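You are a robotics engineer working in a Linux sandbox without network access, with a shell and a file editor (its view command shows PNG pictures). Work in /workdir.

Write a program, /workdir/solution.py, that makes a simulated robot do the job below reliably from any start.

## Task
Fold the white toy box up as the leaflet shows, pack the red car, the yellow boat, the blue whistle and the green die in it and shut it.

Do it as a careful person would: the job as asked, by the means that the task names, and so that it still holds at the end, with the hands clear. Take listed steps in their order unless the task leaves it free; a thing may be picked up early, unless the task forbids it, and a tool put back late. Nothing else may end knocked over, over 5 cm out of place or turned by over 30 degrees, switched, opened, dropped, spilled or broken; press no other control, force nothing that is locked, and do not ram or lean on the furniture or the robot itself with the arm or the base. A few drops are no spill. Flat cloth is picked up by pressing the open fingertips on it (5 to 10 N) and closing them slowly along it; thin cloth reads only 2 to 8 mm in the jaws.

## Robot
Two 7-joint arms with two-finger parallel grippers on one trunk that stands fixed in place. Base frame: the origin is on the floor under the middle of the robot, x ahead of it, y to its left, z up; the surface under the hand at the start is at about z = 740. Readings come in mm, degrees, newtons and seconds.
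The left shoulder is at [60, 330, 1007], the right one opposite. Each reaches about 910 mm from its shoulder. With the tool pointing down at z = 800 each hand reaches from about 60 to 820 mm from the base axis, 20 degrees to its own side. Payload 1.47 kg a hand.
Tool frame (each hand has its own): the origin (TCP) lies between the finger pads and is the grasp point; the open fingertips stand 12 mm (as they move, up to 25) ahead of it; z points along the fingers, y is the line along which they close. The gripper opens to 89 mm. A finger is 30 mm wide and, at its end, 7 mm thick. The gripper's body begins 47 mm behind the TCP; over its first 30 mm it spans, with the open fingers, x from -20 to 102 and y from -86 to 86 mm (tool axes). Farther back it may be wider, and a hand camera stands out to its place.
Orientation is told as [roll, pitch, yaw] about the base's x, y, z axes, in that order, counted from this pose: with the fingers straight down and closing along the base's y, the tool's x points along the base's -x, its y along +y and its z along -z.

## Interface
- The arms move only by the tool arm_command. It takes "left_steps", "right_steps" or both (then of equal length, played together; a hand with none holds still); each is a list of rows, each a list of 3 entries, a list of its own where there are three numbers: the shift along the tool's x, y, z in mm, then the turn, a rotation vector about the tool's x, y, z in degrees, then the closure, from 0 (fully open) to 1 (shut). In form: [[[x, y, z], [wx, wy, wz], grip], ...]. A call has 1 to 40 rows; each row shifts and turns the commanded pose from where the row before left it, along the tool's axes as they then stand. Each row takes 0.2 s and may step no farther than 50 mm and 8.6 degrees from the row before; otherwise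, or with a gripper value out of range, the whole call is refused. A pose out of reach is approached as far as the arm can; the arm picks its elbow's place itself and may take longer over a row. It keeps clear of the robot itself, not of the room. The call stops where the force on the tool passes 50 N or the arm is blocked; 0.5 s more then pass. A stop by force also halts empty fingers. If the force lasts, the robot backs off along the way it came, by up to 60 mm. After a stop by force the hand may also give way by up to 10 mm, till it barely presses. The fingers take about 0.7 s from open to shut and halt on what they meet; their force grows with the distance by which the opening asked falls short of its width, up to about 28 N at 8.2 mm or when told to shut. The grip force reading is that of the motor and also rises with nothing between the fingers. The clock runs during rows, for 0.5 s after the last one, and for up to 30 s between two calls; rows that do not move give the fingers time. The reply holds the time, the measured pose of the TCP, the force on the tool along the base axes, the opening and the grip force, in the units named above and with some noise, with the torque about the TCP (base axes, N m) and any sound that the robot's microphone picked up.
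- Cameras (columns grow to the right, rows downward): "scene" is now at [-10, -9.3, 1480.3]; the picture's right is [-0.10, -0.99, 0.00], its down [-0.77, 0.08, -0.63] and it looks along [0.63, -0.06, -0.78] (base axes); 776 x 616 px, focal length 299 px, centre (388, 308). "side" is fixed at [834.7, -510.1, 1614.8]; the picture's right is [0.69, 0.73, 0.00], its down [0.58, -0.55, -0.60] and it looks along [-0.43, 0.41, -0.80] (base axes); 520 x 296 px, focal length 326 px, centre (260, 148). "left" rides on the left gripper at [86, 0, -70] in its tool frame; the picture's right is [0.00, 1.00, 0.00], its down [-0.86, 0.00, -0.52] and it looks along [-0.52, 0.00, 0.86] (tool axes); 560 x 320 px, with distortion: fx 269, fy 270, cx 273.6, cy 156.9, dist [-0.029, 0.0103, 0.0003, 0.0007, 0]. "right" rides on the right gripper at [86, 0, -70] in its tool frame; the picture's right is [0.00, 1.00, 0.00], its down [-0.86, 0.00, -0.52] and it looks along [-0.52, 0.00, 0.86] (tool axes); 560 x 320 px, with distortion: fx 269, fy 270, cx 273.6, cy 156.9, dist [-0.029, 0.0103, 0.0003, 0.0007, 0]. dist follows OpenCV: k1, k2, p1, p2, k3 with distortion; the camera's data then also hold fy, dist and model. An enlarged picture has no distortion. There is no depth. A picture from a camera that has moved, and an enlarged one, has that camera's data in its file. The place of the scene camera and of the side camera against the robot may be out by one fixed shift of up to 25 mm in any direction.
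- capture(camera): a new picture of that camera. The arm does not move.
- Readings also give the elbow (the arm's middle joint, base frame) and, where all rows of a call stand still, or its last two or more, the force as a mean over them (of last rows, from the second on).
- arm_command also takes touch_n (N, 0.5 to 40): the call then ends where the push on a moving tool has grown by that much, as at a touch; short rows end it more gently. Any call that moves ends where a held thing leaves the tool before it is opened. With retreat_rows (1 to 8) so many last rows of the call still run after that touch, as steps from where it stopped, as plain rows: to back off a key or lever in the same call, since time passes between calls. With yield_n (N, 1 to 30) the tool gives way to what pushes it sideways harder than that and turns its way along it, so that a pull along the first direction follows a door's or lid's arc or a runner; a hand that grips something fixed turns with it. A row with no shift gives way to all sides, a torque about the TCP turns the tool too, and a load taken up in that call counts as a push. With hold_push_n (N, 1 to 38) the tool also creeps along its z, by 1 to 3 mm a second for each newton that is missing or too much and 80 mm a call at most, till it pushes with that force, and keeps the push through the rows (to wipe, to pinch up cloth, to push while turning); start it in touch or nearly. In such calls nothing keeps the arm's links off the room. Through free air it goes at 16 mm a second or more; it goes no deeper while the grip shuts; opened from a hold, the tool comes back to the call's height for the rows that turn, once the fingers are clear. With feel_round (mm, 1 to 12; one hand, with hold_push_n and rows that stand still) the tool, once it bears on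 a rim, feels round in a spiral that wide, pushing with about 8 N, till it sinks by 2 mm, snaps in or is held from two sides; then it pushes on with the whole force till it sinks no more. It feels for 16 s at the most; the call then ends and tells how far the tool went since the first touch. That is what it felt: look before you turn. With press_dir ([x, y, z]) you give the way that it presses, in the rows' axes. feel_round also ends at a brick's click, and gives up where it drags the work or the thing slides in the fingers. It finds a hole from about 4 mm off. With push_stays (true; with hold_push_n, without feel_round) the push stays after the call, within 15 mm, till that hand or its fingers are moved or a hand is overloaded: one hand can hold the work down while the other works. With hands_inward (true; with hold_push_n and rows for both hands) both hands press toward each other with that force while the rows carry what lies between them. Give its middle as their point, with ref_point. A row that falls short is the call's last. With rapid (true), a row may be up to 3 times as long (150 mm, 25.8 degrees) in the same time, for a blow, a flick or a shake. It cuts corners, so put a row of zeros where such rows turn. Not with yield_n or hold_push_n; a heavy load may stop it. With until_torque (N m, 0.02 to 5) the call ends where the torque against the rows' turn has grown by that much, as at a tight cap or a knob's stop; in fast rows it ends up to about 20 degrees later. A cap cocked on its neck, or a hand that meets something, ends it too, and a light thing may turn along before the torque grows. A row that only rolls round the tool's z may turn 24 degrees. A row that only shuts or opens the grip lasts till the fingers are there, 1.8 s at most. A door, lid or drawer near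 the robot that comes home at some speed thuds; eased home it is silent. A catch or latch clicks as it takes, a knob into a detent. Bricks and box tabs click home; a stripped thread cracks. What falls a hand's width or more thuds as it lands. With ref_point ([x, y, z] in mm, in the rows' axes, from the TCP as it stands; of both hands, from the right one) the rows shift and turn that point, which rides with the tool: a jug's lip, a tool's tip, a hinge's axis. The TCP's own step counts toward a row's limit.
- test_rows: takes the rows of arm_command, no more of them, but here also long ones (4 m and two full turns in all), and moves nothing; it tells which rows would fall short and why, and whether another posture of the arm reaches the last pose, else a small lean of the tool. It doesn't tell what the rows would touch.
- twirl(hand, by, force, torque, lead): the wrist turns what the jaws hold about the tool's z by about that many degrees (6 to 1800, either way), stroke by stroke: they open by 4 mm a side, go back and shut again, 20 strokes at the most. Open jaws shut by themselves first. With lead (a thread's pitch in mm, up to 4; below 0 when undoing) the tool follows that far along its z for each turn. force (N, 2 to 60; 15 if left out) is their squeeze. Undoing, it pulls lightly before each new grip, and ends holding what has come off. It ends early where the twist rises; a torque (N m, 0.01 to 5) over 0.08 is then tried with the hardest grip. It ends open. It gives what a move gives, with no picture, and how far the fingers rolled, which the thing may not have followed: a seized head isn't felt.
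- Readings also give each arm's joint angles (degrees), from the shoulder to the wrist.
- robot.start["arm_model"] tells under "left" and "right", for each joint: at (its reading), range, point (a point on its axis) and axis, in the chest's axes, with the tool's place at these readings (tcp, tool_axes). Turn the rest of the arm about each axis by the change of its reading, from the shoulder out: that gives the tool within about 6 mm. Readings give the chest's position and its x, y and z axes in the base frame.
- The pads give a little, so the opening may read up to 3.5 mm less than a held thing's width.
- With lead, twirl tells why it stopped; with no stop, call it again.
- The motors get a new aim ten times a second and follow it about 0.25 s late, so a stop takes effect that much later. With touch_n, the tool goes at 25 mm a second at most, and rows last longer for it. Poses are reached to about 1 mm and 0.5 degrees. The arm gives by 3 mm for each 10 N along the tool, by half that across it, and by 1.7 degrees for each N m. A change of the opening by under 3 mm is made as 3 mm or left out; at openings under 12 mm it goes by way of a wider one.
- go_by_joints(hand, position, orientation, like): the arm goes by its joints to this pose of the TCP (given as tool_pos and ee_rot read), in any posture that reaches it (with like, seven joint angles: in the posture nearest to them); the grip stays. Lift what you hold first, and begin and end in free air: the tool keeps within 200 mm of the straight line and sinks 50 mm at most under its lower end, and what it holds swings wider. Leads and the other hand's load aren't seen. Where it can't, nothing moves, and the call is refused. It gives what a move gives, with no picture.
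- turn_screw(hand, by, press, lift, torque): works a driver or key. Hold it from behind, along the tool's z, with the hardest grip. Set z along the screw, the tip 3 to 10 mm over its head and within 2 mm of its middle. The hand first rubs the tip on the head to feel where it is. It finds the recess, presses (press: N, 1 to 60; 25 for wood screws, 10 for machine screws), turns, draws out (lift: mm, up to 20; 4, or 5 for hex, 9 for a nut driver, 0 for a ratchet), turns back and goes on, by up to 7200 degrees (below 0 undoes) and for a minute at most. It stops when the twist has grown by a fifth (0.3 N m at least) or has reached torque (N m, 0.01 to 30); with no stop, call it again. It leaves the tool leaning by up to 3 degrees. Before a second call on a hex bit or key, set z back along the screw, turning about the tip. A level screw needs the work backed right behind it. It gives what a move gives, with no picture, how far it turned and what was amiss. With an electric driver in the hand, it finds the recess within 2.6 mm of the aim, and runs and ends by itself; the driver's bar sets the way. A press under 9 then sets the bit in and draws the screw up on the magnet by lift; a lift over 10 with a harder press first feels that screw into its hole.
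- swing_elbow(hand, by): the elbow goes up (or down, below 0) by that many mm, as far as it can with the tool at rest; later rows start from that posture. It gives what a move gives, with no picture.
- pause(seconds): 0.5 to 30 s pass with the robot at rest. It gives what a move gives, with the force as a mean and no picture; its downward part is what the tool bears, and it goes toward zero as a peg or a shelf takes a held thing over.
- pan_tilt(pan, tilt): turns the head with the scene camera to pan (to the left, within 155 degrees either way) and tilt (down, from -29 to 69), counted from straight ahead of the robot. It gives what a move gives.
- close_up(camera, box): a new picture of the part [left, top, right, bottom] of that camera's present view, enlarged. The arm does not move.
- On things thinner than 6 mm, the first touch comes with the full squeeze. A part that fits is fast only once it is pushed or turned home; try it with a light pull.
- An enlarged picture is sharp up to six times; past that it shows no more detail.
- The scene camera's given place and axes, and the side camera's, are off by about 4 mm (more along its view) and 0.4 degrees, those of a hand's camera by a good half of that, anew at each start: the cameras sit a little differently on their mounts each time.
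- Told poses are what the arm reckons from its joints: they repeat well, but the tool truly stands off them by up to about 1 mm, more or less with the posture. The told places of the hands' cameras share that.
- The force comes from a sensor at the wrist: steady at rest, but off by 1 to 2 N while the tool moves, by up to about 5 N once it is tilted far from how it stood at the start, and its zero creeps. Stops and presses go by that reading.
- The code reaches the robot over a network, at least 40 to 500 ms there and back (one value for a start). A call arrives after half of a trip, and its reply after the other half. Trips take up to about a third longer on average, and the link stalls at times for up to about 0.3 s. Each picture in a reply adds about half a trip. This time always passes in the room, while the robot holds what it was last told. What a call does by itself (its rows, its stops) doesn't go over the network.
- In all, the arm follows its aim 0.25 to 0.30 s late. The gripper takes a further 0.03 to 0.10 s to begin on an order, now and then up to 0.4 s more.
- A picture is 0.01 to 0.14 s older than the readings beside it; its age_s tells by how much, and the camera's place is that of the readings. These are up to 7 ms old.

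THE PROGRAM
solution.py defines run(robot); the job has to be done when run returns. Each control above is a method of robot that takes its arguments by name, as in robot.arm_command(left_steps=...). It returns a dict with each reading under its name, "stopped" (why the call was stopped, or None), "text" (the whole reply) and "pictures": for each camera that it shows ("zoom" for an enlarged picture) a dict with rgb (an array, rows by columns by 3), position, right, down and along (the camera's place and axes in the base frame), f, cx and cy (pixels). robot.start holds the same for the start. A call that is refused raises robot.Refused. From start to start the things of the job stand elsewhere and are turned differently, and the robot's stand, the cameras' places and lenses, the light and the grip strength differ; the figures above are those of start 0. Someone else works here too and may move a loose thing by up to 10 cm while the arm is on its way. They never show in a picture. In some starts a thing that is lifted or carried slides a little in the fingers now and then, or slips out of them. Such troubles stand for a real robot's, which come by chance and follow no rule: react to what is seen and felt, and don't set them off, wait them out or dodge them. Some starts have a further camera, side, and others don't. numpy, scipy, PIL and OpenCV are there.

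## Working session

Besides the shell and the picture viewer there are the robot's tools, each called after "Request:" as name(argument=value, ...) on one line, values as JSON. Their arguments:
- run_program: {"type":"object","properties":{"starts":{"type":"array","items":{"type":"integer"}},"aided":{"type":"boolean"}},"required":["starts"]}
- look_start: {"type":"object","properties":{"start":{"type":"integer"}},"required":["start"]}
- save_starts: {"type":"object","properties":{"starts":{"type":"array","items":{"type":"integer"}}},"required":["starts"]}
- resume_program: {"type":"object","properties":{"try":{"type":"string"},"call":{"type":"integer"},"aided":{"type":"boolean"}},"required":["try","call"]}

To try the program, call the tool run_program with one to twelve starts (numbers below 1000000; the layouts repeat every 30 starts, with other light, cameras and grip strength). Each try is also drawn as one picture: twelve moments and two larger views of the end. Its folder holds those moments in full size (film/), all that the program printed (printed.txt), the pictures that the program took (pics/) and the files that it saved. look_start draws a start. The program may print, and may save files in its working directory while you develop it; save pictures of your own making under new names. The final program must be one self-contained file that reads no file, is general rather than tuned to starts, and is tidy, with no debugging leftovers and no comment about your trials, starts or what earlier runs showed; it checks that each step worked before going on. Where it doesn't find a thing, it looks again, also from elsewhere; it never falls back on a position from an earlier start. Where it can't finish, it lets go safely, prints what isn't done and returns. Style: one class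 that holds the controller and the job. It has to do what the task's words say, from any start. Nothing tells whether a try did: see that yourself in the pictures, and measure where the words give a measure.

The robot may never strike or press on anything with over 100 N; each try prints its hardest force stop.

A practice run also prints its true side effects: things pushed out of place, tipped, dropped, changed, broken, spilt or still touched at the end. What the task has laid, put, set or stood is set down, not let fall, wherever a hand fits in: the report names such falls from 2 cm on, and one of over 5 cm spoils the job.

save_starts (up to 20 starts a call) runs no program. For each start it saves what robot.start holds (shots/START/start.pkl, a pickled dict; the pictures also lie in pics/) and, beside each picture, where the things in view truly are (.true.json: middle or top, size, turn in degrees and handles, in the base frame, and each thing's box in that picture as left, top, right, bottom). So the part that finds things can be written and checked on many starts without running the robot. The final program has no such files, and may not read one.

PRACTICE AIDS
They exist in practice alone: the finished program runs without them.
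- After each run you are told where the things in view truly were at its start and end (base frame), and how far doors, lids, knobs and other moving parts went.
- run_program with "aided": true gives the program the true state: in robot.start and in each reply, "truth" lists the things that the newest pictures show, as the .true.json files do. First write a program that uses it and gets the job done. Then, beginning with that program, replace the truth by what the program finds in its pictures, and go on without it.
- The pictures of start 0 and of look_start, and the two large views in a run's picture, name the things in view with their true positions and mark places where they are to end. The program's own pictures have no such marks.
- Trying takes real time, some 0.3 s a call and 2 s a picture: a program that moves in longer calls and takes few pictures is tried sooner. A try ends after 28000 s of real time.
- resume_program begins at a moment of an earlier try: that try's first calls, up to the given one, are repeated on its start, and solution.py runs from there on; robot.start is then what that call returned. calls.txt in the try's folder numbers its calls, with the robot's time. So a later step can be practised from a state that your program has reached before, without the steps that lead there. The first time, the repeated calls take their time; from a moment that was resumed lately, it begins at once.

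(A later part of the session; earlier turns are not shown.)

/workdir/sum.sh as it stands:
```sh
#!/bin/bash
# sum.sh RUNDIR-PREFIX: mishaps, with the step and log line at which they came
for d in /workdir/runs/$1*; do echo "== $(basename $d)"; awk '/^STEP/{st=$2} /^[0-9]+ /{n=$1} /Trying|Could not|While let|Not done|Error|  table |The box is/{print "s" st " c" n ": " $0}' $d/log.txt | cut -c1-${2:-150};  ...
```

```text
truly, at the start (base frame, mm): white toy box middle [499.0, 52.0, 741.0], turned 6.0 degrees; red car middle [674.0, 319.0, 749.0], turned 123.0 degrees; white toy box inside top [499.0, 54.0, 742.0], turned 6.0 degrees; yellow boat middle [725.0, -340.0, 750.0], turned 122.0 degrees; blue whistle middle [470.0, -367.0, 748.0], turned -24.0 degrees; green die middle [690.0, 408.0, 750.0], turned -21.0 degrees; white toy box right lid wing middle [581.0, 258.0, 741.0], turned to 0.0 degrees (shut 90.0, open 0.0); white toy box lid middle [479.0, 244.0, 741.0], turned to 0.0 degrees (shut 90.0, open 0.0); white toy box lid flap middle [470.0, 334.0, 741.0], turned to 0.0 degrees (shut 90.0, open 0.0); white toy box back wall middle [489.0, 150.0, 741.0], turned to -0.0 degrees (shut 90.0, open 0.0); white toy box right back ear middle [600.0, 161.0, 741.0], turned to 0.0 degrees (shut 90.0, open 0.0); white toy box left lid wing middle [377.0, 237.0, 741.0], turned to 0.0 degrees (shut 90.0, open 0.0); white toy box inner wall middle [514.0, -101.0, 741.0], turned to -0.0 degrees (shut 90.0, open 0.0); white toy box left front ear middle [397.0, -57.0, 741.0], turned to -0.0 degrees (shut 90.0, open 0.0); white toy box wall top middle [511.0, -73.0, 741.0], turned to -0.0 degrees (shut 90.0, open 0.0); white toy box front wall middle [509.0, -45.0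, 741.0], turned to -0.0 degrees (shut 90.0, open 0.0)
truly, at the end (base frame, mm): white toy box middle [480.0, -50.0, 741.0], turned 0.0 degrees; red car middle [512.0, -74.0, 751.0], turned 90.0 degrees; white toy box inside top [480.0, -49.0, 742.0], turned 0.0 degrees; yellow boat middle [446.0, -67.0, 752.0], turned 86.0 degrees; blue whistle middle [511.0, -21.0, 750.0], turned -98.0 degrees; green die middle [690.0, 408.0, 750.0], turned -21.0 degrees; white toy box lid flap middle [481.0, 168.0, 869.0], turned to 80.6 degrees (shut 90.0, open 0.0); white toy box left lid wing middle [399.0, 113.0, 829.0], turned to 91.6 degrees (shut 90.0, open 0.0); white toy box lid middle [481.0, 121.0, 810.0], turned to -0.8 degrees (shut 90.0, open 0.0); white toy box wall top middle [480.0, -120.0, 793.0], turned to 87.9 degrees (shut 90.0, open 0.0); white toy box right lid wing middle [563.0, 112.0, 829.0], turned to 90.9 degrees (shut 90.0, open 0.0); white toy box left front ear middle [423.0, -119.0, 766.0], turned to 89.6 degrees (shut 90.0, open 0.0); white toy box front wall middle [480.0, -122.0, 767.0], turned to 89.5 degrees (shut 90.0, open 0.0); white toy box inner wall middle [480.0, -117.0, 768.0], turned to 91.3 degrees (shut 90.0, open 0.0); white toy box right front ear middle [537.0, -120.0, 767.0], turned to 89.6 degrees (shut 90.0, open 0.0); white toy box left side middle [395.0, -49.0, 767.0], turned to 91.1 degrees (shut 90.0, open 0.0)
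truly, parts that move: white toy box right lid wing turns from 90 (shut) to 0 (open) degrees: 0 at the start, 0 to 154.4 on the way, 90.9 at the end; white toy box lid turns from 90 (shut) to 0 (open) degrees: 0 at the start, -0.8 to 1.1 on the way, -0.8 at the end; white toy box lid flap turns from 90 (shut) to 0 (open) degrees: 0 at the start, 0 to 136.7 on the way, 80.6 at the end; white toy box back wall turns from 90 (shut) to 0 (open) degrees: -0 at the start, -1.1 to 89.7 on the way, 35.4 at the end; white toy box right back ear turns from 90 (shut) to 0 (open) degrees: 0 at the start, -15.5 to 149.7 on the way, 86.1 at the end; white toy box left lid wing turns from 90 (shut) to 0 (open) degrees: 0 at the start, -0.1 to 154.4 on the way, 91.6 at the end; white toy box inner wall turns from 90 (shut) to 0 (open) degrees: -0 at the start, -0.5 to 131.5 on the way, 91.3 at the end; white toy box left front ear turns from 90 (shut) to 0 (open) degrees: -0 at the start, -24.4 to 153.6 on the way, 89.6 at the end
Not done: pack the green die; see that all toys are still in the box; shut the lid
ANGLES Rs=89.1 Ls=91.1 fw=89.5 top=87.9 in=91.3 bw=35.4 lid=-0.8 flap=80.6 Lw=91.6 Rw=90.9 Lfe=89.6 Rfe=89.6 Lbe=88.6 Rbe=86.1

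start 31: the program ran to its end; ended at 1878 s after 1148 calls; force stops 1, the hardest at 50 N; side effects: none; picture: runs/073_start31/film.png
truly, at the start (base frame, mm): white toy box middle [557.0, 73.0, 741.0], turned 179.0 degrees; red car middle [514.0, 417.0, 749.0], turned -73.0 degrees; white toy box inside top [557.0, 72.0, 742.0], turned 179.0 degrees; yellow boat middle [820.0, -345.0, 750.0], turned -41.0 degrees; blue whistle middle [647.0, -408.0, 748.0], turned -94.0 degrees; green die middle [678.0, 366.0, 750.0], turned 95.0 degrees; white toy box right lid wing middle [450.0, -121.0, 741.0], turned to 0.0 degrees (shut 90.0, open 0.0); white toy box lid middle [552.0, -120.0, 741.0], turned to 0.0 degrees (shut 90.0, open 0.0); white toy box right back ear middle [443.0, -22.0, 741.0], turned to 0.0 degrees (shut 90.0, open 0.0); white toy box lid flap middle [550.0, -210.0, 741.0], turned to 0.0 degrees (shut 90.0, open 0.0); white toy box right front ear middle [448.0, 174.0, 741.0], turned to -0.0 degrees (shut 90.0, open 0.0); white toy box back wall middle [555.0, -25.0, 741.0], turned to -0.0 degrees (shut 90.0, open 0.0); white toy box right side middle [445.0, 75.0, 741.0], turned to -0.0 degrees (shut 90.0, open 0.0); white toy box wall top middle [560.0, 199.0, 741.0], turned to -0.0 degrees (shut 90.0, open 0.0); white toy box inner wall middle [561.0, 227.0, 741.0], turned to -0.0 degrees (shut 90.0, open 0.0); white toy box front wall middle [559.0, 171.0, 741.0], turned to -0.0 degrees (shut 90.0, open 0.0)
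truly, at the end (base frame, mm): white toy box middle [519.0, -10.0, 741.0], turned 175.0 degrees; red car middle [548.0, 71.0, 766.0], turned 86.0 degrees; white toy box inside top [519.0, -11.0, 742.0], turned 175.0 degrees; yellow boat middle [489.0, 17.0, 752.0], turned -83.0 degrees; blue whistle middle [574.0, -14.0, 750.0], turned -100.0 degrees; green die middle [483.0, -39.0, 752.0], turned -180.0 degrees; white toy box lid flap middle [499.0, -227.0, 869.0], turned to 80.7 degrees (shut 90.0, open 0.0); white toy box right lid wing middle [422.0, -164.0, 829.0], turned to 90.6 degrees (shut 90.0, open 0.0); white toy box lid middle [503.0, -180.0, 810.0], turned to -0.7 degrees (shut 90.0, open 0.0); white toy box left lid wing middle [585.0, -179.0, 829.0], turned to 91.5 degrees (shut 90.0, open 0.0); white toy box right back ear middle [455.0, -75.0, 767.0], turned to 87.1 degrees (shut 90.0, open 0.0); white toy box back wall middle [510.0, -103.0, 756.0], turned to 35.4 degrees (shut 90.0, open 0.0); white toy box wall top middle [526.0, 60.0, 793.0], turned to 89.2 degrees (shut 90.0, open 0.0); white toy box right front ear middle [469.0, 65.0, 767.0], turned to 89.6 degrees (shut 90.0, open 0.0); white toy box front wall middle [526.0, 62.0, 767.0], turned to 89.5 degrees (shut 90.0, open 0.0); white toy box left back ear middle [571.0, -87.0, 767.0], turned to 86.2 degrees (shut 90.0, open 0.0)
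truly, parts that move: white toy box right lid wing turns from 90 (shut) to 0 (open) degrees: 0 at the start, -0.1 to 153.4 on the way, 90.6 at the end; white toy box lid turns from 90 (shut) to 0 (open) degrees: 0 at the start, -0.7 to 2.3 on the way, -0.7 at the end; white toy box right back ear turns from 90 (shut) to 0 (open) degrees: 0 at the start, -26.3 to 153 on the way, 87.1 at the end; white toy box lid flap turns from 90 (shut) to 0 (open) degrees: 0 at the start, 0 to 137.5 on the way, 80.7 at the end; white toy box right front ear turns from 90 (shut) to 0 (open) degrees: -0 at the start, -26.3 to 151.1 on the way, 89.6 at the end; white toy box back wall turns from 90 (shut) to 0 (open) degrees: -0 at the start, -1 to 88.7 on the way, 35.4 at the end; white toy box right side turns from 90 (shut) to 0 (open) degrees: -0 at the start, -0.1 to 148.4 on the way, 90.2 at the end; white toy box wall top turns from 90 (shut) to 0 (open) degrees: -0 at the start, -2.8 to 90.2 on the way, 89.2 at the end
Not done: see that all toys are still in the box; shut the lid
ANGLES Rs=90.2 Ls=89.2 fw=89.5 top=89.2 in=90.0 bw=35.4 lid=-0.7 flap=80.7 Lw=91.5 Rw=90.6 Lfe=89.6 Rfe=89.6 Lbe=86.2 Rbe=87.1

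start 35: the program ran to its end; ended at 922 s after 524 calls; force stops 0; side effects: none; picture: runs/073_start35/film.png
truly, at the start (base frame, mm): white toy box middle [627.0, 62.0, 741.0], turned 172.0 degrees; red car middle [632.0, 336.0, 749.0], turned 4.0 degrees; white toy box inside top [626.0, 61.0, 742.0], turned 172.0 degrees; yellow boat middle [690.0, -357.0, 750.0], turned -102.0 degrees; blue whistle middle [816.0, -241.0, 748.0], turned 102.0 degrees; green die middle [634.0, 275.0, 750.0], turned 13.0 degrees; white toy box right front ear middle [530.0, 177.0, 741.0], turned to -0.0 degrees (shut 90.0, open 0.0); white toy box right lid wing middle [496.0, -117.0, 741.0], turned to 0.0 degrees (shut 90.0, open 0.0); white toy box inner wall middle [649.0, 215.0, 741.0], turned to -0.0 degrees (shut 90.0, open 0.0); white toy box right back ear middle [502.0, -18.0, 741.0], turned to 0.0 degrees (shut 90.0, open 0.0); white toy box wall top middle [645.0, 188.0, 741.0], turned to -0.0 degrees (shut 90.0, open 0.0); white toy box front wall middle [641.0, 160.0, 741.0], turned to -0.0 degrees (shut 90.0, open 0.0); white toy box right side middle [516.0, 79.0, 741.0], turned to -0.0 degrees (shut 90.0, open 0.0); white toy box lid middle [599.0, -128.0, 741.0], turned to 0.0 degrees (shut 90.0, open 0.0); white toy box lid flap middle [585.0, -218.0, 741.0], turned to 0.0 degrees (shut 90.0, open 0.0); white toy box back wall middle [612.0, -35.0, 741.0], turned to -0.0 degrees (shut 90.0, open 0.0)
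truly, at the end (base frame, mm): white toy box middle [561.0, 55.0, 741.0], turned -179.0 degrees; red car middle [593.0, 80.0, 751.0], turned 91.0 degrees; white toy box inside top [561.0, 54.0, 742.0], turned -179.0 degrees; yellow boat middle [529.0, 74.0, 752.0], turned -86.0 degrees; blue whistle middle [594.0, 21.0, 754.0], turned -90.0 degrees; green die middle [530.0, 20.0, 752.0], turned 90.0 degrees; white toy box right front ear middle [503.0, 124.0, 767.0], turned to 89.6 degrees (shut 90.0, open 0.0); white toy box wall top middle [560.0, 125.0, 793.0], turned to 88.4 degrees (shut 90.0, open 0.0); white toy box front wall middle [560.0, 127.0, 767.0], turned to 89.5 degrees (shut 90.0, open 0.0); white toy box inner wall middle [560.0, 122.0, 768.0], turned to 90.8 degrees (shut 90.0, open 0.0); white toy box lid flap middle [560.0, 119.0, 770.0], turned to 87.1 degrees (shut 90.0, open 0.0); white toy box right lid wing middle [479.0, 52.0, 772.0], turned to 90.5 degrees (shut 90.0, open 0.0); white toy box right side middle [475.0, 54.0, 767.0], turned to 90.0 degrees (shut 90.0, open 0.0); white toy box lid middle [561.0, 49.0, 792.0], turned to 92.7 degrees (shut 90.0, open 0.0); white toy box left front ear middle [617.0, 126.0, 767.0], turned to 89.6 degrees (shut 90.0, open 0.0); white toy box right back ear middle [504.0, -16.0, 767.0], turned to 89.5 degrees (shut 90.0, open 0.0)
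truly, parts that move: white toy box right front ear turns from 90 (shut) to 0 (open) degrees: -0 at the start, -24.6 to 153.3 on the way, 89.6 at the end; white toy box right lid wing turns from 90 (shut) to 0 (open) degrees: 0 at the start, -0.2 to 153.3 on the way, 90.5 at the end; white toy box inner wall turns from 90 (shut) to 0 (open) degrees: -0 at the start, -0.2 to 130.6 on the way, 90.8 at the end; white toy box right back ear turns from 90 (shut) to 0 (open) degrees: 0 at the start, -24.5 to 150.2 on the way, 89.5 at the end; white toy box wall top turns from 90 (shut) to 0 (open) degrees: -0 at the start, -0 to 89.8 on the way, 88.4 at the end; white toy box front wall turns from 90 (shut) to 0 (open) degrees: -0 at the start, -0.1 to 90.8 on the way, 89.5 at the end; white toy box right side turns from 90 (shut) to 0 (open) degrees: -0 at the start, -0 to 147.8 on the way, 90 at the end; white toy box lid turns from 90 (shut) to 0 (open) degrees: 0 at the start, -0.7 to 92.7 on the way, 92.7 at the end
The box is folded, packed and shut.
ANGLES Rs=90.0 Ls=89.2 fw=89.5 top=88.4 in=90.8 bw=86.8 lid=92.7 flap=87.1 Lw=90.2 Rw=90.5 Lfe=89.6 Rfe=89.6 Lbe=87.9 Rbe=89.5

start 49: the program ran to its end; ended at 968 s after 561 calls; force stops 0; side effects: none; picture: runs/073_start49/film.png
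truly, at the start (base frame, mm): white toy box middle [556.0, 162.0, 741.0], turned -171.0 degrees; red car middle [721.0, 357.0, 749.0], turned 129.0 degrees; white toy box inside top [556.0, 161.0, 742.0], turned -171.0 degrees; yellow boat middle [630.0, -226.0, 750.0], turned 31.0 degrees; blue whistle middle [458.0, -311.0, 748.0], turned 18.0 degrees; green die middle [450.0, 386.0, 750.0], turned 118.0 degrees; white toy box lid flap middle [602.0, -117.0, 741.0], turned to 0.0 degrees (shut 90.0, open 0.0); white toy box lid middle [587.0, -28.0, 741.0], turned to 0.0 degrees (shut 90.0, open 0.0); white toy box right lid wing middle [487.0, -48.0, 741.0], turned to 0.0 degrees (shut 90.0, open 0.0); white toy box left lid wing middle [689.0, -14.0, 741.0], turned to 0.0 degrees (shut 90.0, open 0.0); white toy box back wall middle [572.0, 66.0, 741.0], turned to -0.0 degrees (shut 90.0, open 0.0); white toy box right back ear middle [461.0, 48.0, 741.0], turned to 0.0 degrees (shut 90.0, open 0.0); white toy box right front ear middle [429.0, 242.0, 741.0], turned to -0.0 degrees (shut 90.0, open 0.0); white toy box left back ear middle [682.0, 84.0, 741.0], turned to 0.0 degrees (shut 90.0, open 0.0); white toy box right side middle [445.0, 144.0, 741.0], turned to -0.0 degrees (shut 90.0, open 0.0); white axle pin middle [599.0, -490.0, 759.0], turned 180.0 degrees
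truly, at the end (base frame, mm): white toy box middle [516.0, 59.0, 741.0], turned -178.0 degrees; red car middle [548.0, 88.0, 751.0], turned 91.0 degrees; white toy box inside top [516.0, 58.0, 742.0], turned -178.0 degrees; yellow boat middle [484.0, 81.0, 752.0], turned -92.0 degrees; blue whistle middle [556.0, 33.0, 750.0], turned 64.0 degrees; green die middle [484.0, 13.0, 752.0], turned 90.0 degrees; white toy box wall top middle [514.0, 129.0, 793.0], turned to 90.2 degrees (shut 90.0, open 0.0); white toy box right front ear middle [457.0, 128.0, 767.0], turned to 89.6 degrees (shut 90.0, open 0.0); white axle pin middle [503.0, -490.0, 759.0], turned 0.0 degrees; white toy box front wall middle [514.0, 132.0, 767.0], turned to 89.5 degrees (shut 90.0, open 0.0); white toy box lid flap middle [514.0, 123.0, 770.0], turned to 87.3 degrees (shut 90.0, open 0.0); white toy box inner wall middle [514.0, 127.0, 767.0], turned to 89.0 degrees (shut 90.0, open 0.0); white axle pin middle [551.0, -490.0, 759.0], turned 180.0 degrees; yellow felt plug middle [422.0, -545.0, 753.0], turned -90.0 degrees; white toy box left front ear middle [571.0, 131.0, 767.0], turned to 89.6 degrees (shut 90.0, open 0.0); white toy box right lid wing middle [433.0, 55.0, 773.0], turned to 90.8 degrees (shut 90.0, open 0.0)
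truly, parts that move: white toy box lid flap turns from 90 (shut) to 0 (open) degrees: 0 at the start, 0 to 136.8 on the way, 87.3 at the end; white toy box lid turns from 90 (shut) to 0 (open) degrees: 0 at the start, -0.8 to 92.5 on the way, 92.5 at the end; white toy box right lid wing turns from 90 (shut) to 0 (open) degrees: 0 at the start, 0 to 153.5 on the way, 90.8 at the end; white toy box left lid wing turns from 90 (shut) to 0 (open) degrees: 0 at the start, 0 to 153.7 on the way, 91.1 at the end; white toy box back wall turns from 90 (shut) to 0 (open) degrees: -0 at the start, -1.1 to 90.5 on the way, 89.4 at the end; white toy box right back ear turns from 90 (shut) to 0 (open) degrees: 0 at the start, -22.8 to 151.5 on the way, 87.2 at the end; white toy box right front ear turns from 90 (shut) to 0 (open) degrees: -0 at the start, -22.8 to 154.5 on the way, 89.6 at the end; white toy box left back ear turns from 90 (shut) to 0 (open) degrees: 0 at the start, -19.9 to 152.2 on the way, 86.3 at the end
The box is folded, packed and shut.
ANGLES Rs=90.3 Ls=89.4 fw=89.5 top=90.2 in=89.0 bw=89.4 lid=92.5 flap=87.3 Lw=91.1 Rw=90.8 Lfe=89.6 Rfe=89.6 Lbe=86.3 Rbe=87.2
```

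```bash
cd /workdir && ./sum.sh 073 | head -100
```

```text
== 073_start14
s0 c31:   table 741.0 edge 461 mount [13.7  1.  -1.8 -0.1  0.6  0.4] goal {'x': np.float64(557.0), 'y': np.float64(50.0), 'yaw': np.float64(-90.0)}
s1 c56: Trying again: the fingers missed the blue whistle
s11 c387: Trying again: the fingers missed the red car
s11 c406: Trying again: the fingers missed the red car
s11 c428: Trying again: the fingers missed the red car
s11 c449: Trying again: the fingers missed the red car
s11 c470: Trying again: the fingers missed the red car
s11 c491: Trying again: the fingers missed the red car
s11 c500: Could not pack the red car: the red car is not in the box
s11 c517: Trying again: the fingers missed the red car
s11 c537: Trying again: a finger met something beside the red car
s11 c557: Trying again: a finger met something beside the red car
s11 c577: Trying again: a finger met something beside the red car
s11 c597: Trying again: a finger met something beside the red car
s11 c617: Trying again: a finger met something beside the red car
s11 c626: Could not pack the red car: the red car is not in the box
s11 c642: Trying again: a finger met something beside the red car
s11 c662: Trying again: a finger met something beside the red car
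s11 c682: Trying again: a finger met something beside the red car
s11 c702: Trying again: a finger met something beside the red car
s11 c722: Trying again: a finger met something beside the red car
s11 c742: Trying again: a finger met something beside the red car
s11 c751: Could not pack the red car: the red car is not in the box
s11 c751: Not done: pack the red car; pack the yellow boat; pack the blue whistle; pack the green die; see that all toys are still in the box; shut th
== 073_start16
s0 c31:   table 740.8 edge 362 mount [13.2  4.4  8.1  0.2 -0.2 -0. ] goal {'x': np.float64(510.0), 'y': np.float64(50.0), 'yaw': np.float64(-90.0)}
s16 c532: Trying again: the finger finds nothing to press on
s16 c546: Trying again: the finger finds nothing to press on
s16 c550: Could not shut the lid: the lid is not shut
s16 c565: Trying again: the finger finds nothing to press on
s16 c575: Trying again: the finger finds nothing to press on
s16 c585: Trying again: the finger finds nothing to press on
s16 c599: Trying again: the finger finds nothing to press on
s16 c603: Could not shut the lid: the lid is not shut
s16 c618: Trying again: the finger finds nothing to press on
s16 c628: Trying again: the finger finds nothing to press on
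s16 c642: Trying again: the finger finds nothing to press on
s16 c652: Trying again: the finger finds nothing to press on
s16 c656: Could not shut the lid: the lid is not shut
s16 c656: Not done: shut the lid
== 073_start18
s0 c31:   table 740.8 edge 410 mount [-10.9  -4.8  -0.8  -0.1   0.3   0.6] goal {'x': np.float64(506.0), 'y': np.float64(50.0), 'yaw': np.float64(-90.
s13 c423: Trying again: the toy slipped out
s16 c486: Trying again: the flap does not go in
s16 c507: Trying again: the flap does not go in
s16 c538: The box is folded, packed and shut.
== 073_start31
s0 c31:   table 741.1 edge 410 mount [10.4 -1.3  9.   0.2  0.2 -0.2] goal {'x': np.float64(506.0), 'y': np.float64(50.0), 'yaw': np.float64(-90.0)}
s11 c387: Trying again: the left hand did not get there: 19 mm short
s13 c433: Trying again: the toy slipped out
s15 c489: Trying again: the hand camera does not show the red car
s15 c525: Trying again: the hand camera does not show the red car
s15 c561: Trying again: the hand camera does not show the red car
s15 c597: Trying again: the hand camera does not show the red car
s15 c633: Trying again: the hand camera does not show the red car
s15 c669: Trying again: the hand camera does not show the red car
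s15 c688: Could not see that all toys are still in the box: the red car is not in the box
s15 c719: Trying again: the hand camera does not show the red car
s15 c755: Trying again: the hand camera does not show the red car
s15 c791: Trying again: the hand camera does not show the red car
s15 c827: Trying again: the hand camera does not show the red car
s15 c863: Trying again: the hand camera does not show the red car
s15 c899: Trying again: the hand camera does not show the red car
s15 c918: Could not see that all toys are still in the box: the red car is not in the box
s15 c949: Trying again: the hand camera does not show the red car
s15 c985: Trying again: the hand camera does not show the red car
s15 c1021: Trying again: the hand camera does not show the red car
s15 c1057: Trying again: the hand camera does not show the red car
s15 c1093: Trying again: the hand camera does not show the red car
s15 c1129: Trying again: the hand camera does not show the red car
s15 c1148: Could not see that all toys are still in the box: the red car is not in the box
s15 c1148: Not done: see that all toys are still in the box; shut the lid
== 073_start34
s0 c31:   table 741.1 edge 360 mount [18.5 -2.8  2.8 -0.4  0.3  0.5] goal {'x': np.float64(476.5), 'y': np.float64(-50.0), 'yaw': np.float64(90.0)}
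s16 c507: Trying again: the flap does not go in
s16 c538: The box is folded, packed and shut.
== 073_start35
s0 c31:   table 740.9 edge 460 mount [ 10.9 -16.   -4.4   0.3  -0.1   0.2] goal {'x': np.float64(555.5), 'y': np.float64(50.0), 'yaw': np.float64(-90.
s13 c430: Trying again: the toy slipped out
s16 c492: Trying again: the flap does not go in
s16 c523: The box is folded, packed and shut.
== 073_start39
s0 c31:   table 741.3 edge 359 mount [ 0.7 12.   8.6  0.1  0.3 -0.1] goal {'x': np.float64(475.0), 'y': np.float64(-50.0), 'yaw': np.float64(90.0)}
s13 c423: Trying again: the toy slipped out
s14 c453: Trying again: the hand camera does not show the green die
s14 c465: Trying again: the hand camera does not show the green die
s14 c477: Trying again: the hand camera does not show the green die
s14 c489: Trying again: the hand camera does not show the green die
s14 c501: Trying again: the hand camera does not show the green die
s14 c513: Trying again: the hand camera does not show the green die
s14 c518: Could not pack the green die: the green die is not in the box
s14 c527: Trying again: the hand camera does not show the green die
s14 c539: Trying again: the hand camera does not show the green die
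s14 c551: Trying again: the hand camera does not show the green die
s14 c563: Trying again: the hand camera does not show the green die
s14 c575: Trying again: the hand camera does not show the green die
s14 c587: Trying again: the hand camera does not show the green die
s14 c592: Could not pack the green die: the green die is not in the box
s14 c601: Trying again: the hand camera does not show the green die
```

```bash
cd /workdir && sed -n 1,450p dev/job.py
```

```text
import re

import cv2
import numpy as np
from scipy.spatial.transform import Rotation

UP = np.array([0.0, 0.0, 1.0])
DOWNWARD = np.diag([-1.0, 1.0, -1.0])
HANDS = ("left", "right")
OPEN = 89.0
FINGER = 15.0
PRY = 11.5
SHOULDER = {"left": np.array([60.0, 330.0, 1007.0]), "right": np.array([60.0, -330.0, 1007.0])}


# The blank, in mm from the middle of its floor: across it, and along it toward the lid.
# Each panel has its parent and its outline; the outline begins with the crease.
PANELS = {
    "floor": (None, [(-86, 72), (86, 72), (86, -72), (-86, -72)]),
    "front wall": ("floor", [(-86.5, -72), (86.5, -72), (86.5, -124.1), (-86.5, -124.1)]),
    "wall top": ("front wall", [(-86, -124.1), (86, -124.1), (86, -128.9), (-86, -128.9)]),
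    "inner wall": ("wall top", [(-84, -128.9), (84, -128.9), (81, -180.5), (-81, -180.5)]),
    "back wall": (None, [(-86, 72), (86, 72), (86, 124.1), (-86, 124.1)]),
    "lid": ("back wall", [(-83.3, 124.1), (83.3, 124.1), (83.3, 261.1), (-83.3, 261.1)]),
    "flap": ("lid", [(-78.5, 261.1), (78.5, 261.1), (66.5, 305.5), (-66.5, 305.5)]),
}
SIDES = {"near": -1, "far": 1}
PANELS.update({
    side + name: (parent.replace("*", side), [(sign * a, b) for a, b in outline])
    for side, sign in SIDES.items() for name, parent, outline in [
        (" side", "floor", [(86, -70.5), (86, 70.5), (138.3, 70.5), (138.3, -70.5)]),
        (" front ear", "* side", [(88, -69.7), (137, -69.7), (137, -110), (127, -130), (88, -130)]),
        (" back ear", "* side", [(88, 69.7), (137, 69.7), (137, 106.5), (127, 126.5), (88, 126.5)]),
        (" wing", "lid", [(82.5, 257), (82.5, 129), (100, 136), (114, 154), (127.5, 178), (127.5, 239)])]})
# Each toy's length, width and height, its hue from and to, and its place in the box.
TOYS = {"red car": ((52, 28, 19), (-15, 14), (32, -26)), "yellow boat": ((55, 26, 20), (39, 68), (-32, -22)),
        "blue whistle": ((48, 24, 17), (175, 230), (32, 33)), "green die": ((20, 20, 20), (75, 135), (-32, 38))}
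POSE = {"x": 30.0, "y": 30.0, "yaw": 10.0}
MOUNT = ("dx", "dy", "dz", "rx", "ry", "rz")


def unit(v):
    v = np.asarray(v, float)
    return v / np.linalg.norm(v)


def turn(axis, degrees):
    return Rotation.from_rotvec(unit(axis) * np.radians(degrees)).as_matrix()


def cos(degrees):
    return np.cos(np.radians(degrees))


def sin(degrees):
    return np.sin(np.radians(degrees))


def heading(v):
    return np.degrees(np.arctan2(v[1], v[0]))


def tool_frame(camera, toward=None, lean=0.0):
    """Fingers down, hand camera on the side `camera`, wrist leaning `toward`."""
    x = unit([camera[0], camera[1], 0.0])
    frame = np.column_stack([x, np.cross(-UP, x), -UP])
    return frame if not lean else turn(np.cross(UP, toward), lean) @ frame


def tip_reach(width):
    """How far the fingertips stand ahead of the TCP at this opening."""
    return np.sqrt(55.0 ** 2 - (width / 2 - 8.2) ** 2) - 30.8


def project(picture, points):
    """Pixel of each base-frame point."""
    rays = np.asarray(points, float) - picture["position"]
    depth = np.maximum(rays @ picture["along"], 1.0)
    x, y = rays @ picture["right"] / depth, rays @ picture["down"] / depth
    if picture.get("dist") is not None:
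        k1, k2, p1, p2, k3 = picture["dist"]
        r2 = np.minimum(x * x + y * y, 2.0)
        gain = 1 + r2 * (k1 + r2 * (k2 + r2 * k3))
        x, y = x * gain + 2 * p1 * x * y + p2 * (r2 + 2 * x * x), y * gain + p1 * (r2 + 2 * y * y) + 2 * p2 * x * y
    return np.stack([picture["f"] * x + picture["cx"], picture.get("fy", picture["f"]) * y + picture["cy"]], -1)


def sample(image, pixels):
    pixels = (pixels - 0.5).astype(np.float32)
    return cv2.remap(image, pixels[..., 0], pixels[..., 1], cv2.INTER_LINEAR)


def remounted(picture, model):
    """The picture with its camera shifted and turned by the model's mount errors."""
    errors = np.array([model.get(k, 0.0) for k in MOUNT])
    spin = Rotation.from_rotvec(errors[3:], degrees=True).as_matrix()
    return {**picture, "position": picture["position"] + errors[:3], **{k: spin @ picture[k] for k in ("right", "down", "along")}}


def hinge(outline, degrees):
    """The motion that folds a panel up about its crease."""
    start, end, beyond = (np.r_[corner, 0.0] for corner in outline[:3])
    axis = (end - start) * np.sign(np.cross(end - start, beyond - start)[2])
    motion = np.eye(4)
    motion[:3, :3] = cv2.Rodrigues(unit(axis) * np.radians(degrees))[0]
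    motion[:3, 3] = start - motion[:3, :3] @ start
    return motion


def family(name):
    """A panel and all that hang on it."""
    return [name] + [panel for child, (parent, _) in PANELS.items() if parent == name for panel in family(child)]


def rim(outline):
    """Points round a panel, with the outward direction at each."""
    corners = np.array(outline, float)
    points, normals = [], []
    for start, end in zip(corners, np.roll(corners, -1, 0)):
        count = int(np.linalg.norm(end - start) / 6)
        normal = unit([end[1] - start[1], start[0] - end[0]])
        points += [start + (end - start) * (i + 1) / (count + 1) for i in range(count)]
        normals += [normal * np.sign(normal @ (start - corners.mean(0)))] * count
    return np.array(points), np.array(normals)


class Job:
    """Folds, packs and shuts the box. A step that goes wrong raises RuntimeError, and is looked at and tried again."""

    def __init__(self, robot):
        self.robot = robot
        self.state = dict(robot.start)
        self.table = 740.0
        self.edge = 0.0
        self.pressed = {}
        self.mount = {}
        self.gains = {}
        self.toys = {}
        self.clicks = 0
        self.box = {"x": 500.0, "y": 0.0, "yaw": 90.0, **dict.fromkeys(PANELS, 0.0)}
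        self.seen = dict(self.box)
        self.grid = self.ground((100, -700), (1100, 700), 4.0)
        self.room = np.ones(self.grid.shape[:2])
        rims = [rim(outline) for _, outline in PANELS.values()]
        self.rim_point, self.rim_normal = (np.vstack(part) for part in zip(*rims))
        self.rim_panel = np.concatenate([[i] * len(points) for i, (points, _) in enumerate(rims)])
        self.aim = {h: self.pose(h) for h in HANDS}
        self.width = {h: float(np.clip(self.state[h + "_gripper_width"], 0, OPEN)) for h in HANDS}

    # ------------------------------------------------------------ motion
    def call(self, control, **arguments):
        try:
            reply = getattr(self.robot, control)(**arguments)
        except self.robot.Refused as refusal:
            raise RuntimeError("%s was refused: %s" % (control, refusal))
        self.state.update(reply)
        self.clicks += str(reply.get("heard")).count("click")
        if reply.get("stopped"):
            self.aim = {hand: self.pose(hand) for hand in HANDS}
            self.pressed = dict.fromkeys(self.pressed, np.zeros(3))
        return reply

    def pose(self, hand):
        angles = Rotation.from_euler("xyz", self.state[hand + "_ee_rot"], degrees=True)
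        return np.array(self.state[hand + "_tool_pos"], float), angles.as_matrix() @ DOWNWARD

    def force(self, hand):
        return np.array(self.state[hand + "_force"], float)

    def tip(self, hand):
        place, frame = self.pose(hand)
        return place + frame[:, 2] * tip_reach(self.state[hand + "_gripper_width"])

    def split(self, hand, frame):
        """A tool frame as (lean vector, heading of the camera), clear of the wrist's dead angle."""
        axis = np.cross(-UP, frame[:, 2])
        size = np.linalg.norm(axis)
        lean = axis / max(size, 1e-9) * np.arctan2(size, -frame[2, 2])
        azimuth = heading(Rotation.from_rotvec(-lean).apply(frame[:, 0]))
        dead = 160.0 if hand == "left" else 200.0
        return np.r_[lean, (azimuth - dead) % 360 + dead - 360]

    def between(self, hand, first, last, share):
        """A frame on the way from one to another."""
        mix = self.split(hand, first) * (1 - share) + self.split(hand, last) * share
        return Rotation.from_rotvec(mix[:3]).as_matrix() @ tool_frame([cos(mix[3]), sin(mix[3])])

    def rows(self, hand, way, speed):
        """Rows through waypoints (fingertip place, frame, opening), the waypoint of each row, and the last pose."""
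        (place, frame), width = self.aim[hand], self.width[hand]
        rows, legs = [], []
        for leg, (goal, goal_frame, goal_width) in enumerate(way):
            start, start_frame, start_width = place + frame[:, 2] * tip_reach(width), frame, width
            change = self.split(hand, goal_frame) - self.split(hand, frame)
            swing = np.degrees(np.linalg.norm(change[:3])) + abs(change[3])
            count = int(np.ceil(max(np.linalg.norm(goal - start) / (0.2 * speed), abs(goal_width - width) / (0.2 * speed),
                                    swing / min(8.0, 0.2 * speed), 1.0)))
            for share in np.arange(1, count + 1) / count:
                new_frame = self.between(hand, start_frame, goal_frame, share)
                width = start_width + (goal_width - start_width) * share
                new_place = start + (goal - start) * share - new_frame[:, 2] * tip_reach(width)
                rows.append([(frame.T @ (new_place - place)).tolist(),
                             Rotation.from_matrix(frame.T @ new_frame).as_rotvec(degrees=True).tolist(),
                             float(np.clip(1 - width / OPEN, 0, 1))])
                legs.append(leg)
                place, frame = new_place, new_frame
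        return rows, legs, (place, frame)

    def move(self, hand, *way, speed=200.0, loose=8.0, **options):
        """Go through waypoints, also when something slides out of the fingers on the way.

        Returns whether a touch ended the move; any other stop, or a miss by over `loose` mm, is trouble."""
        for _ in range(5):
            rows, legs, end = self.rows(hand, way, speed)
            for first in range(0, len(rows), 40):
                stop = self.call("arm_command", **{hand + "_steps": rows[first:first + 40]}, **options)["stopped"]
                if stop:
                    break
            row = re.search(r"row (\d+)", stop or "")
            done = min(first + int(row[1]), len(rows)) - 1 if row else len(rows) - 1
            self.width[hand] = OPEN * (1 - rows[done][2])
            if not stop or "left the tool" not in stop:
                break
            way = way[legs[done]:]
        miss = np.linalg.norm(self.pose(hand)[0] - end[0])
        if not stop and miss <= loose:
            self.aim[hand] = end
            return False
        self.settle(hand)
        if stop and "touch_n" in options:
            return True
        raise RuntimeError("the %s hand did not get there: %s" % (hand, stop or "%.0f mm short" % miss))

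    def aimed(self, hand):
        place, frame = self.aim[hand]
        return place + frame[:, 2] * tip_reach(self.width[hand]), frame, self.width[hand]

    def shift(self, hand, by, **options):
        tip, frame, width = self.aimed(hand)
        return self.move(hand, (tip + by, frame, width), **options)

    def settle(self, hand):
        """Take the measured pose of an unloaded hand as its aim."""
        self.aim[hand] = self.pose(hand)

    def jaws(self, hand, width):
        self.width[hand] = width
        self.call("arm_command", **{hand + "_steps": [[[0, 0, 0], [0, 0, 0], 1 - width / OPEN]]})
        return self.state[hand + "_gripper_width"]

    def push(self, hand, direction, newtons, steps, **options):
        """Force-controlled push along `direction` while the tool makes these steps."""
        frame = self.aim[hand][1]
        grip = 1 - self.width[hand] / OPEN
        rows = [[(frame.T @ step).tolist(), [0, 0, 0], grip] for step in steps]
        reply = self.call("arm_command", **{hand + "_steps": rows}, hold_push_n=newtons,
                          press_dir=(frame.T @ direction).tolist(), **options)
        self.aim[hand] = (self.pose(hand)[0], frame)
        return reply

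    def rise(self, hand):
        """Go up clear of the box. Returns the height that is clear of it."""
        level = self.box_top() + 85
        if self.aimed(hand)[0][2] < level - 5:
            self.shift(hand, (level - self.aimed(hand)[0][2]) * UP, loose=100)
        return level

    def fly(self, hand, tip, frame):
        """Go through free air by the joints, which leaves the elbow up and not swung out."""
        place = tip - frame[:, 2] * tip_reach(self.width[hand])
        side, arm = np.sign(SHOULDER[hand][1]), heading(place - 250 * frame[:, 2] - SHOULDER[hand])
        reply = self.call("go_by_joints", hand=hand, position=place.tolist(),
                          orientation=Rotation.from_matrix(frame @ DOWNWARD).as_euler("xyz", degrees=True).tolist(),
                          like=[-side * arm, 0.0, 0.0, 100.0, 0.0, 75.0, side * (self.split(hand, frame)[3] - arm)])
        self.settle(hand)
        if reply["stopped"]:
            raise RuntimeError("the %s hand did not get there: %s" % (hand, reply["stopped"]))

    def travel(self, hand, goal, frame, width):
        """Up, across the box and down to a fingertip place, slowing as it comes near."""
        over = np.r_[goal[:2], max(self.rise(hand), goal[2])]
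        self.fly(hand, over, self.within_reach(hand, over, frame))
        way = [(goal + height * UP, frame, width) for height in (50, 14, 4, 0) if goal[2] + height <= over[2]]
        self.move(hand, (*self.aimed(hand)[:2], width), *way)

    def within_reach(self, hand, tip, frame):
        """The frame, leant as far as needed to reach the tip with the wrist no farther out than the shoulder."""
        side = np.sign(SHOULDER[hand][1])
        for _ in range(22):
            wrist = tip - 271 * frame[:, 2] - SHOULDER[hand]
            if np.linalg.norm(wrist) > 705:
                frame = turn(np.cross(UP, SHOULDER[hand] - tip), 2) @ frame
            elif side * wrist[1] > 5:
                frame = turn([side, 0, 0], 2) @ frame
        return frame

    def nearest_hand(self, place):
        return min(HANDS, key=lambda hand: np.linalg.norm(place[:2] - SHOULDER[hand][:2]))

    def elbow_out(self, hand):
        """How far the elbow stands outside the upright plane through shoulder and wrist."""
        place, frame = self.pose(hand)
        normal = unit(np.cross(UP, place - 250 * frame[:, 2] - SHOULDER[hand]))
        return (np.array(self.state[hand + "_elbow"]) - SHOULDER[hand]) @ normal * (1 if hand == "left" else -1)

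    def tuck_elbow(self, hand):
        if self.elbow_out(hand) > 20:
            self.call("swing_elbow", hand=hand, by=150)

    def withdraw(self, hand):
        """Stop pressing, rise and park the arm out of the scene camera's way."""
        if hand in self.pressed:
            self.let_up(hand)
        park = np.array([400.0, SHOULDER[hand][1] * 0.95, self.table + 280])
        if np.linalg.norm(self.tip(hand) - park) > 20:
            self.rise(hand)
            self.fly(hand, park, tool_frame([1, 0]))

    def wait(self, seconds):
        self.call("pause", seconds=seconds)

    # ------------------------------------------------------------ seeing the box
    def panel_frames(self, model):
        """Each panel's motion from the flat drawing to the base frame."""
        along = np.array([cos(model["yaw"]), sin(model["yaw"]), 0.0])
        base = np.eye(4)
        base[:3] = np.column_stack([np.cross(along, UP) * np.sign(along[1]), along, UP, [model["x"], model["y"], self.table + 0.8]])
        frames = {None: base}
        for name, (parent, outline) in PANELS.items():
            frames[name] = frames[parent] @ hinge(outline, model[name])
        return np.array([frames[name] for name in PANELS])

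    def behind_arms(self, picture, points):
        """Which points the arms hide from this camera."""
        eye = picture["position"]
        rays = points - eye
        lengths = np.linalg.norm(rays, axis=-1)
        hidden = np.zeros(points.shape[:-1], bool)
        for hand in HANDS:
            place, frame = self.pose(hand)
            elbow, wrist = np.array(self.state[hand + "_elbow"]), place - 250 * frame[:, 2]
            jaw = frame[:, 1] * self.state[hand + "_gripper_width"] / 2
            links = [(place + side * jaw + 8 * frame[:, 2], place + side * jaw - 45 * frame[:, 2], 22) for side in (-1, 1)]
            if picture["camera"] != hand:
                links += [(place - 70 * frame[:, 2], wrist, 60), (wrist, elbow, 75), (elbow, SHOULDER[hand], 80),
                          (place + frame @ [86, 0, -70], place + frame @ [50, 0, -110], 30)]
            for start, end, radius in links:
                for ball in np.linspace(start, end, int(np.linalg.norm(end - start) / radius * 2) + 2) - eye:
                    depth = rays @ ball / lengths
                    hidden |= (ball @ ball - depth ** 2 < radius ** 2) & (depth > 0) & (depth < lengths)
        return hidden

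    def panel_hits(self, frames, eye, points):
        """For each panel and point, how far beyond the point the ray from the eye meets the panel."""
        hits = []
        for frame, (_, outline) in zip(frames, PANELS.values()):
            start, rays = (eye - frame[:3, 3]) @ frame[:3, :3], (points - eye) @ frame[:3, :3]
            share = -start[2] / np.where(abs(rays[:, 2]) < 1e-6, 1e-6, rays[:, 2])
            corners = np.array(outline, float)
            edges, spots = np.roll(corners, -1, 0) - corners, (start + share[:, None] * rays)[:, None, :2] - corners
            turns = edges[:, 0] * spots[..., 1] - edges[:, 1] * spots[..., 0]
            inside = (turns > 0).all(1) | (turns < 0).all(1)
            hits.append(np.where(inside, (share - 1) * np.linalg.norm(rays, axis=1), np.inf))
        return np.array(hits)

    def edges(self, picture, model, span):
        """Where the model's visible edges should be, and how the picture darkens across them within `span` mm."""
        view, frames = remounted(picture, model), self.panel_frames(model)
        eye, own = view["position"], frames[self.rim_panel]
        facing = np.einsum("ij,ij->i", eye - own[:, :3, 3], own[:, :3, 2])
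        flat = np.column_stack([self.rim_point, 0.8 * np.sign(facing), np.ones(len(own))])
        points = np.einsum("ijk,ik->ij", own[:, :3], flat)
        outward = np.einsum("ijk,ik->ij", own[:, :3, :2], self.rim_normal)
        others = np.arange(len(PANELS))[:, None] != self.rim_panel
        covered = ((self.panel_hits(frames, eye, points - 2 * outward) < 0) & others).any(0)
        continued = ((self.panel_hits(frames, eye, points + 3 * outward) < 12) & others).any(0)
        pixels = project(view, points)
        normals = (project(view, points + np.cross(outward, own[:, :3, 2])) - pixels) @ [[0, -1], [1, 0]]
        normals *= np.sign(np.einsum("ij,ij->i", normals, project(view, points + outward) - pixels))[:, None]
        normals /= np.maximum(np.linalg.norm(normals, axis=1, keepdims=True), 1e-9)
        inside = ((pixels > 6) & (pixels < np.array(picture["rgb"].shape[1::-1]) - 6)).all(1)
        seen = inside & ~covered & ~continued & ~self.behind_arms(view, points)
        if seen.sum() < 25:
            raise RuntimeError("the box is hidden")
        distance = np.linalg.norm(points[seen] - eye, axis=1).mean()
        scale = view["f"] / distance
        offsets = np.arange(-int(2 * span * scale) - 4, int(2 * span * scale) + 5) / 2
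        profile = sample(picture["white"], pixels[seen, None] + offsets[:, None] * normals[seen, None])
        steps = (profile[:, :-6] - profile[:, 6:]) / (np.maximum(profile[:, :-6], profile[:, 6:]).clip(0) + 40)
        steps = np.where(points[seen, 2:] > self.table + 12, np.maximum(steps, -0.8 * steps), steps)
        best = np.argmax(steps * (1 - 0.5 * (offsets[3:-3] / offsets[-3]) ** 2), axis=1)
        peak = np.maximum(steps - 0.5 * steps[np.arange(len(best)), best, None], 0) * (abs(np.arange(steps.shape[1]) - best[:, None]) < 5)
        return {"panel": self.rim_panel[seen], "flat": flat[seen], "pixel": pixels[seen], "normal": normals[seen], "scale": scale,
                "offset": peak @ offsets[3:-3] / (peak.sum(1) + 1e-9), "strength": np.clip(steps.max(1) / 0.3 - 0.2, 0, 1),
                "evidence": (np.minimum(steps.max(1), 0.6) - 0.12) @ np.clip(5 * abs(facing[seen]) / distance, 0.4, 1)}

    def fit(self, picture, model, free, spans=(10, 7, 4, 3, 2, 2)):
        """Adjust the `free` values of the model (name: how far it may be off) to the edges in the picture."""
        names, spread = list(free), np.array(list(free.values()))
        model, first = dict(model), np.array([model.get(name, 0.0) for name in free])
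        values = first.copy()
        for span in spans:
            edges = self.edges(picture, model, span)

            def across_edges(trial):
                points = np.einsum("ijk,ik->ij", self.panel_frames(trial)[edges["panel"], :3], edges["flat"])
                return np.einsum("ij,ij->i", project(remounted(picture, trial), points) - edges["pixel"], edges["normal"])

            slopes = np.column_stack([across_edges({**model, name: value + 0.05}) / 0.05 for name, value in zip(names, values)])
            step = np.zeros(len(names))
            for tolerance in span * edges["scale"] * np.array([1, 0.5, 0.3, 0.2, 0.2]):
                weights = edges["strength"] / (1 + ((edges["offset"] - slopes @ step) / tolerance) ** 2) / tolerance ** 2 / 8
                step = np.linalg.solve((slopes.T * weights) @ slopes + np.diag(spread ** -2.0),
                                       (slopes.T * weights) @ edges["offset"] + (first - values) / spread ** 2)
            values = values + step
            model.update(zip(names, values))
        return model

    def support(self, picture, model):
        """The share of the model's visible edges that the picture bears out."""
        return self.edges(picture, model, 1.5)["strength"].mean()

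    def ground(self, low, high, step, height=0.0):
        """A grid of points over the table; its rows run along x."""
        x, y = np.meshgrid(np.arange(low[0], high[0], step), np.arange(low[1], high[1], step), indexing="ij")
        return np.stack([x, y, np.full_like(x, self.table + height, float)], -1)

    def silhouette(self, model, eye, grid):
        """The part of the grid that the box covers or hides from the eye."""
        mask = np.zeros(grid.shape[:2], np.uint8)
        for frame, (_, outline) in zip(self.panel_frames(model), PANELS.values()):
            rays = np.array(outline) @ frame[:3, :2].T + frame[:3, 3] - eye
            cells = (eye + rays * (grid[0, 0, 2] - eye[2]) / rays[:, 2:] - grid[0, 0]) / (grid[1, 0, 0] - grid[0, 0, 0])
            cv2.fillConvexPoly(mask, np.round(cells[:, 1::-1] * 16).astype(np.int32), 1, shift=4)
        return mask

    def search(self, picture, model, yaws):
        """The place and yaw at which the box, as now folded, best matches the white in the picture."""
        grid = self.ground((-150, -750), (1250, 750), 4.0)
        white = sample(picture["white"], project(picture, grid))
        white = np.clip(white / np.percentile(white, 97), 0, 1)
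        white[self.behind_arms(picture, grid) | (self.on_map(self.room, grid) < 1)] = 0.3
        middle, best = np.array([model["x"], model["y"]]), (-np.inf, model)
        for yaw in yaws:
            shape = self.silhouette({**model, "yaw": yaw}, picture["position"], self.ground(middle - 340, middle + 340, 4.0))
            outer, inner = cv2.dilate(shape, np.ones((7, 7))) - shape, shape - cv2.erode(shape, np.ones((7, 7)))
            scores = cv2.matchTemplate(white, (inner / inner.sum() - outer / outer.sum()).astype(np.float32), cv2.TM_CCORR)
            _, score, _, (column, row) = cv2.minMaxLoc(scores)
            if score > best[0]:
                best = score, {**model, "x": grid[row, column, 0] + 340, "y": grid[row, column, 1] + 340, "yaw": yaw}
```

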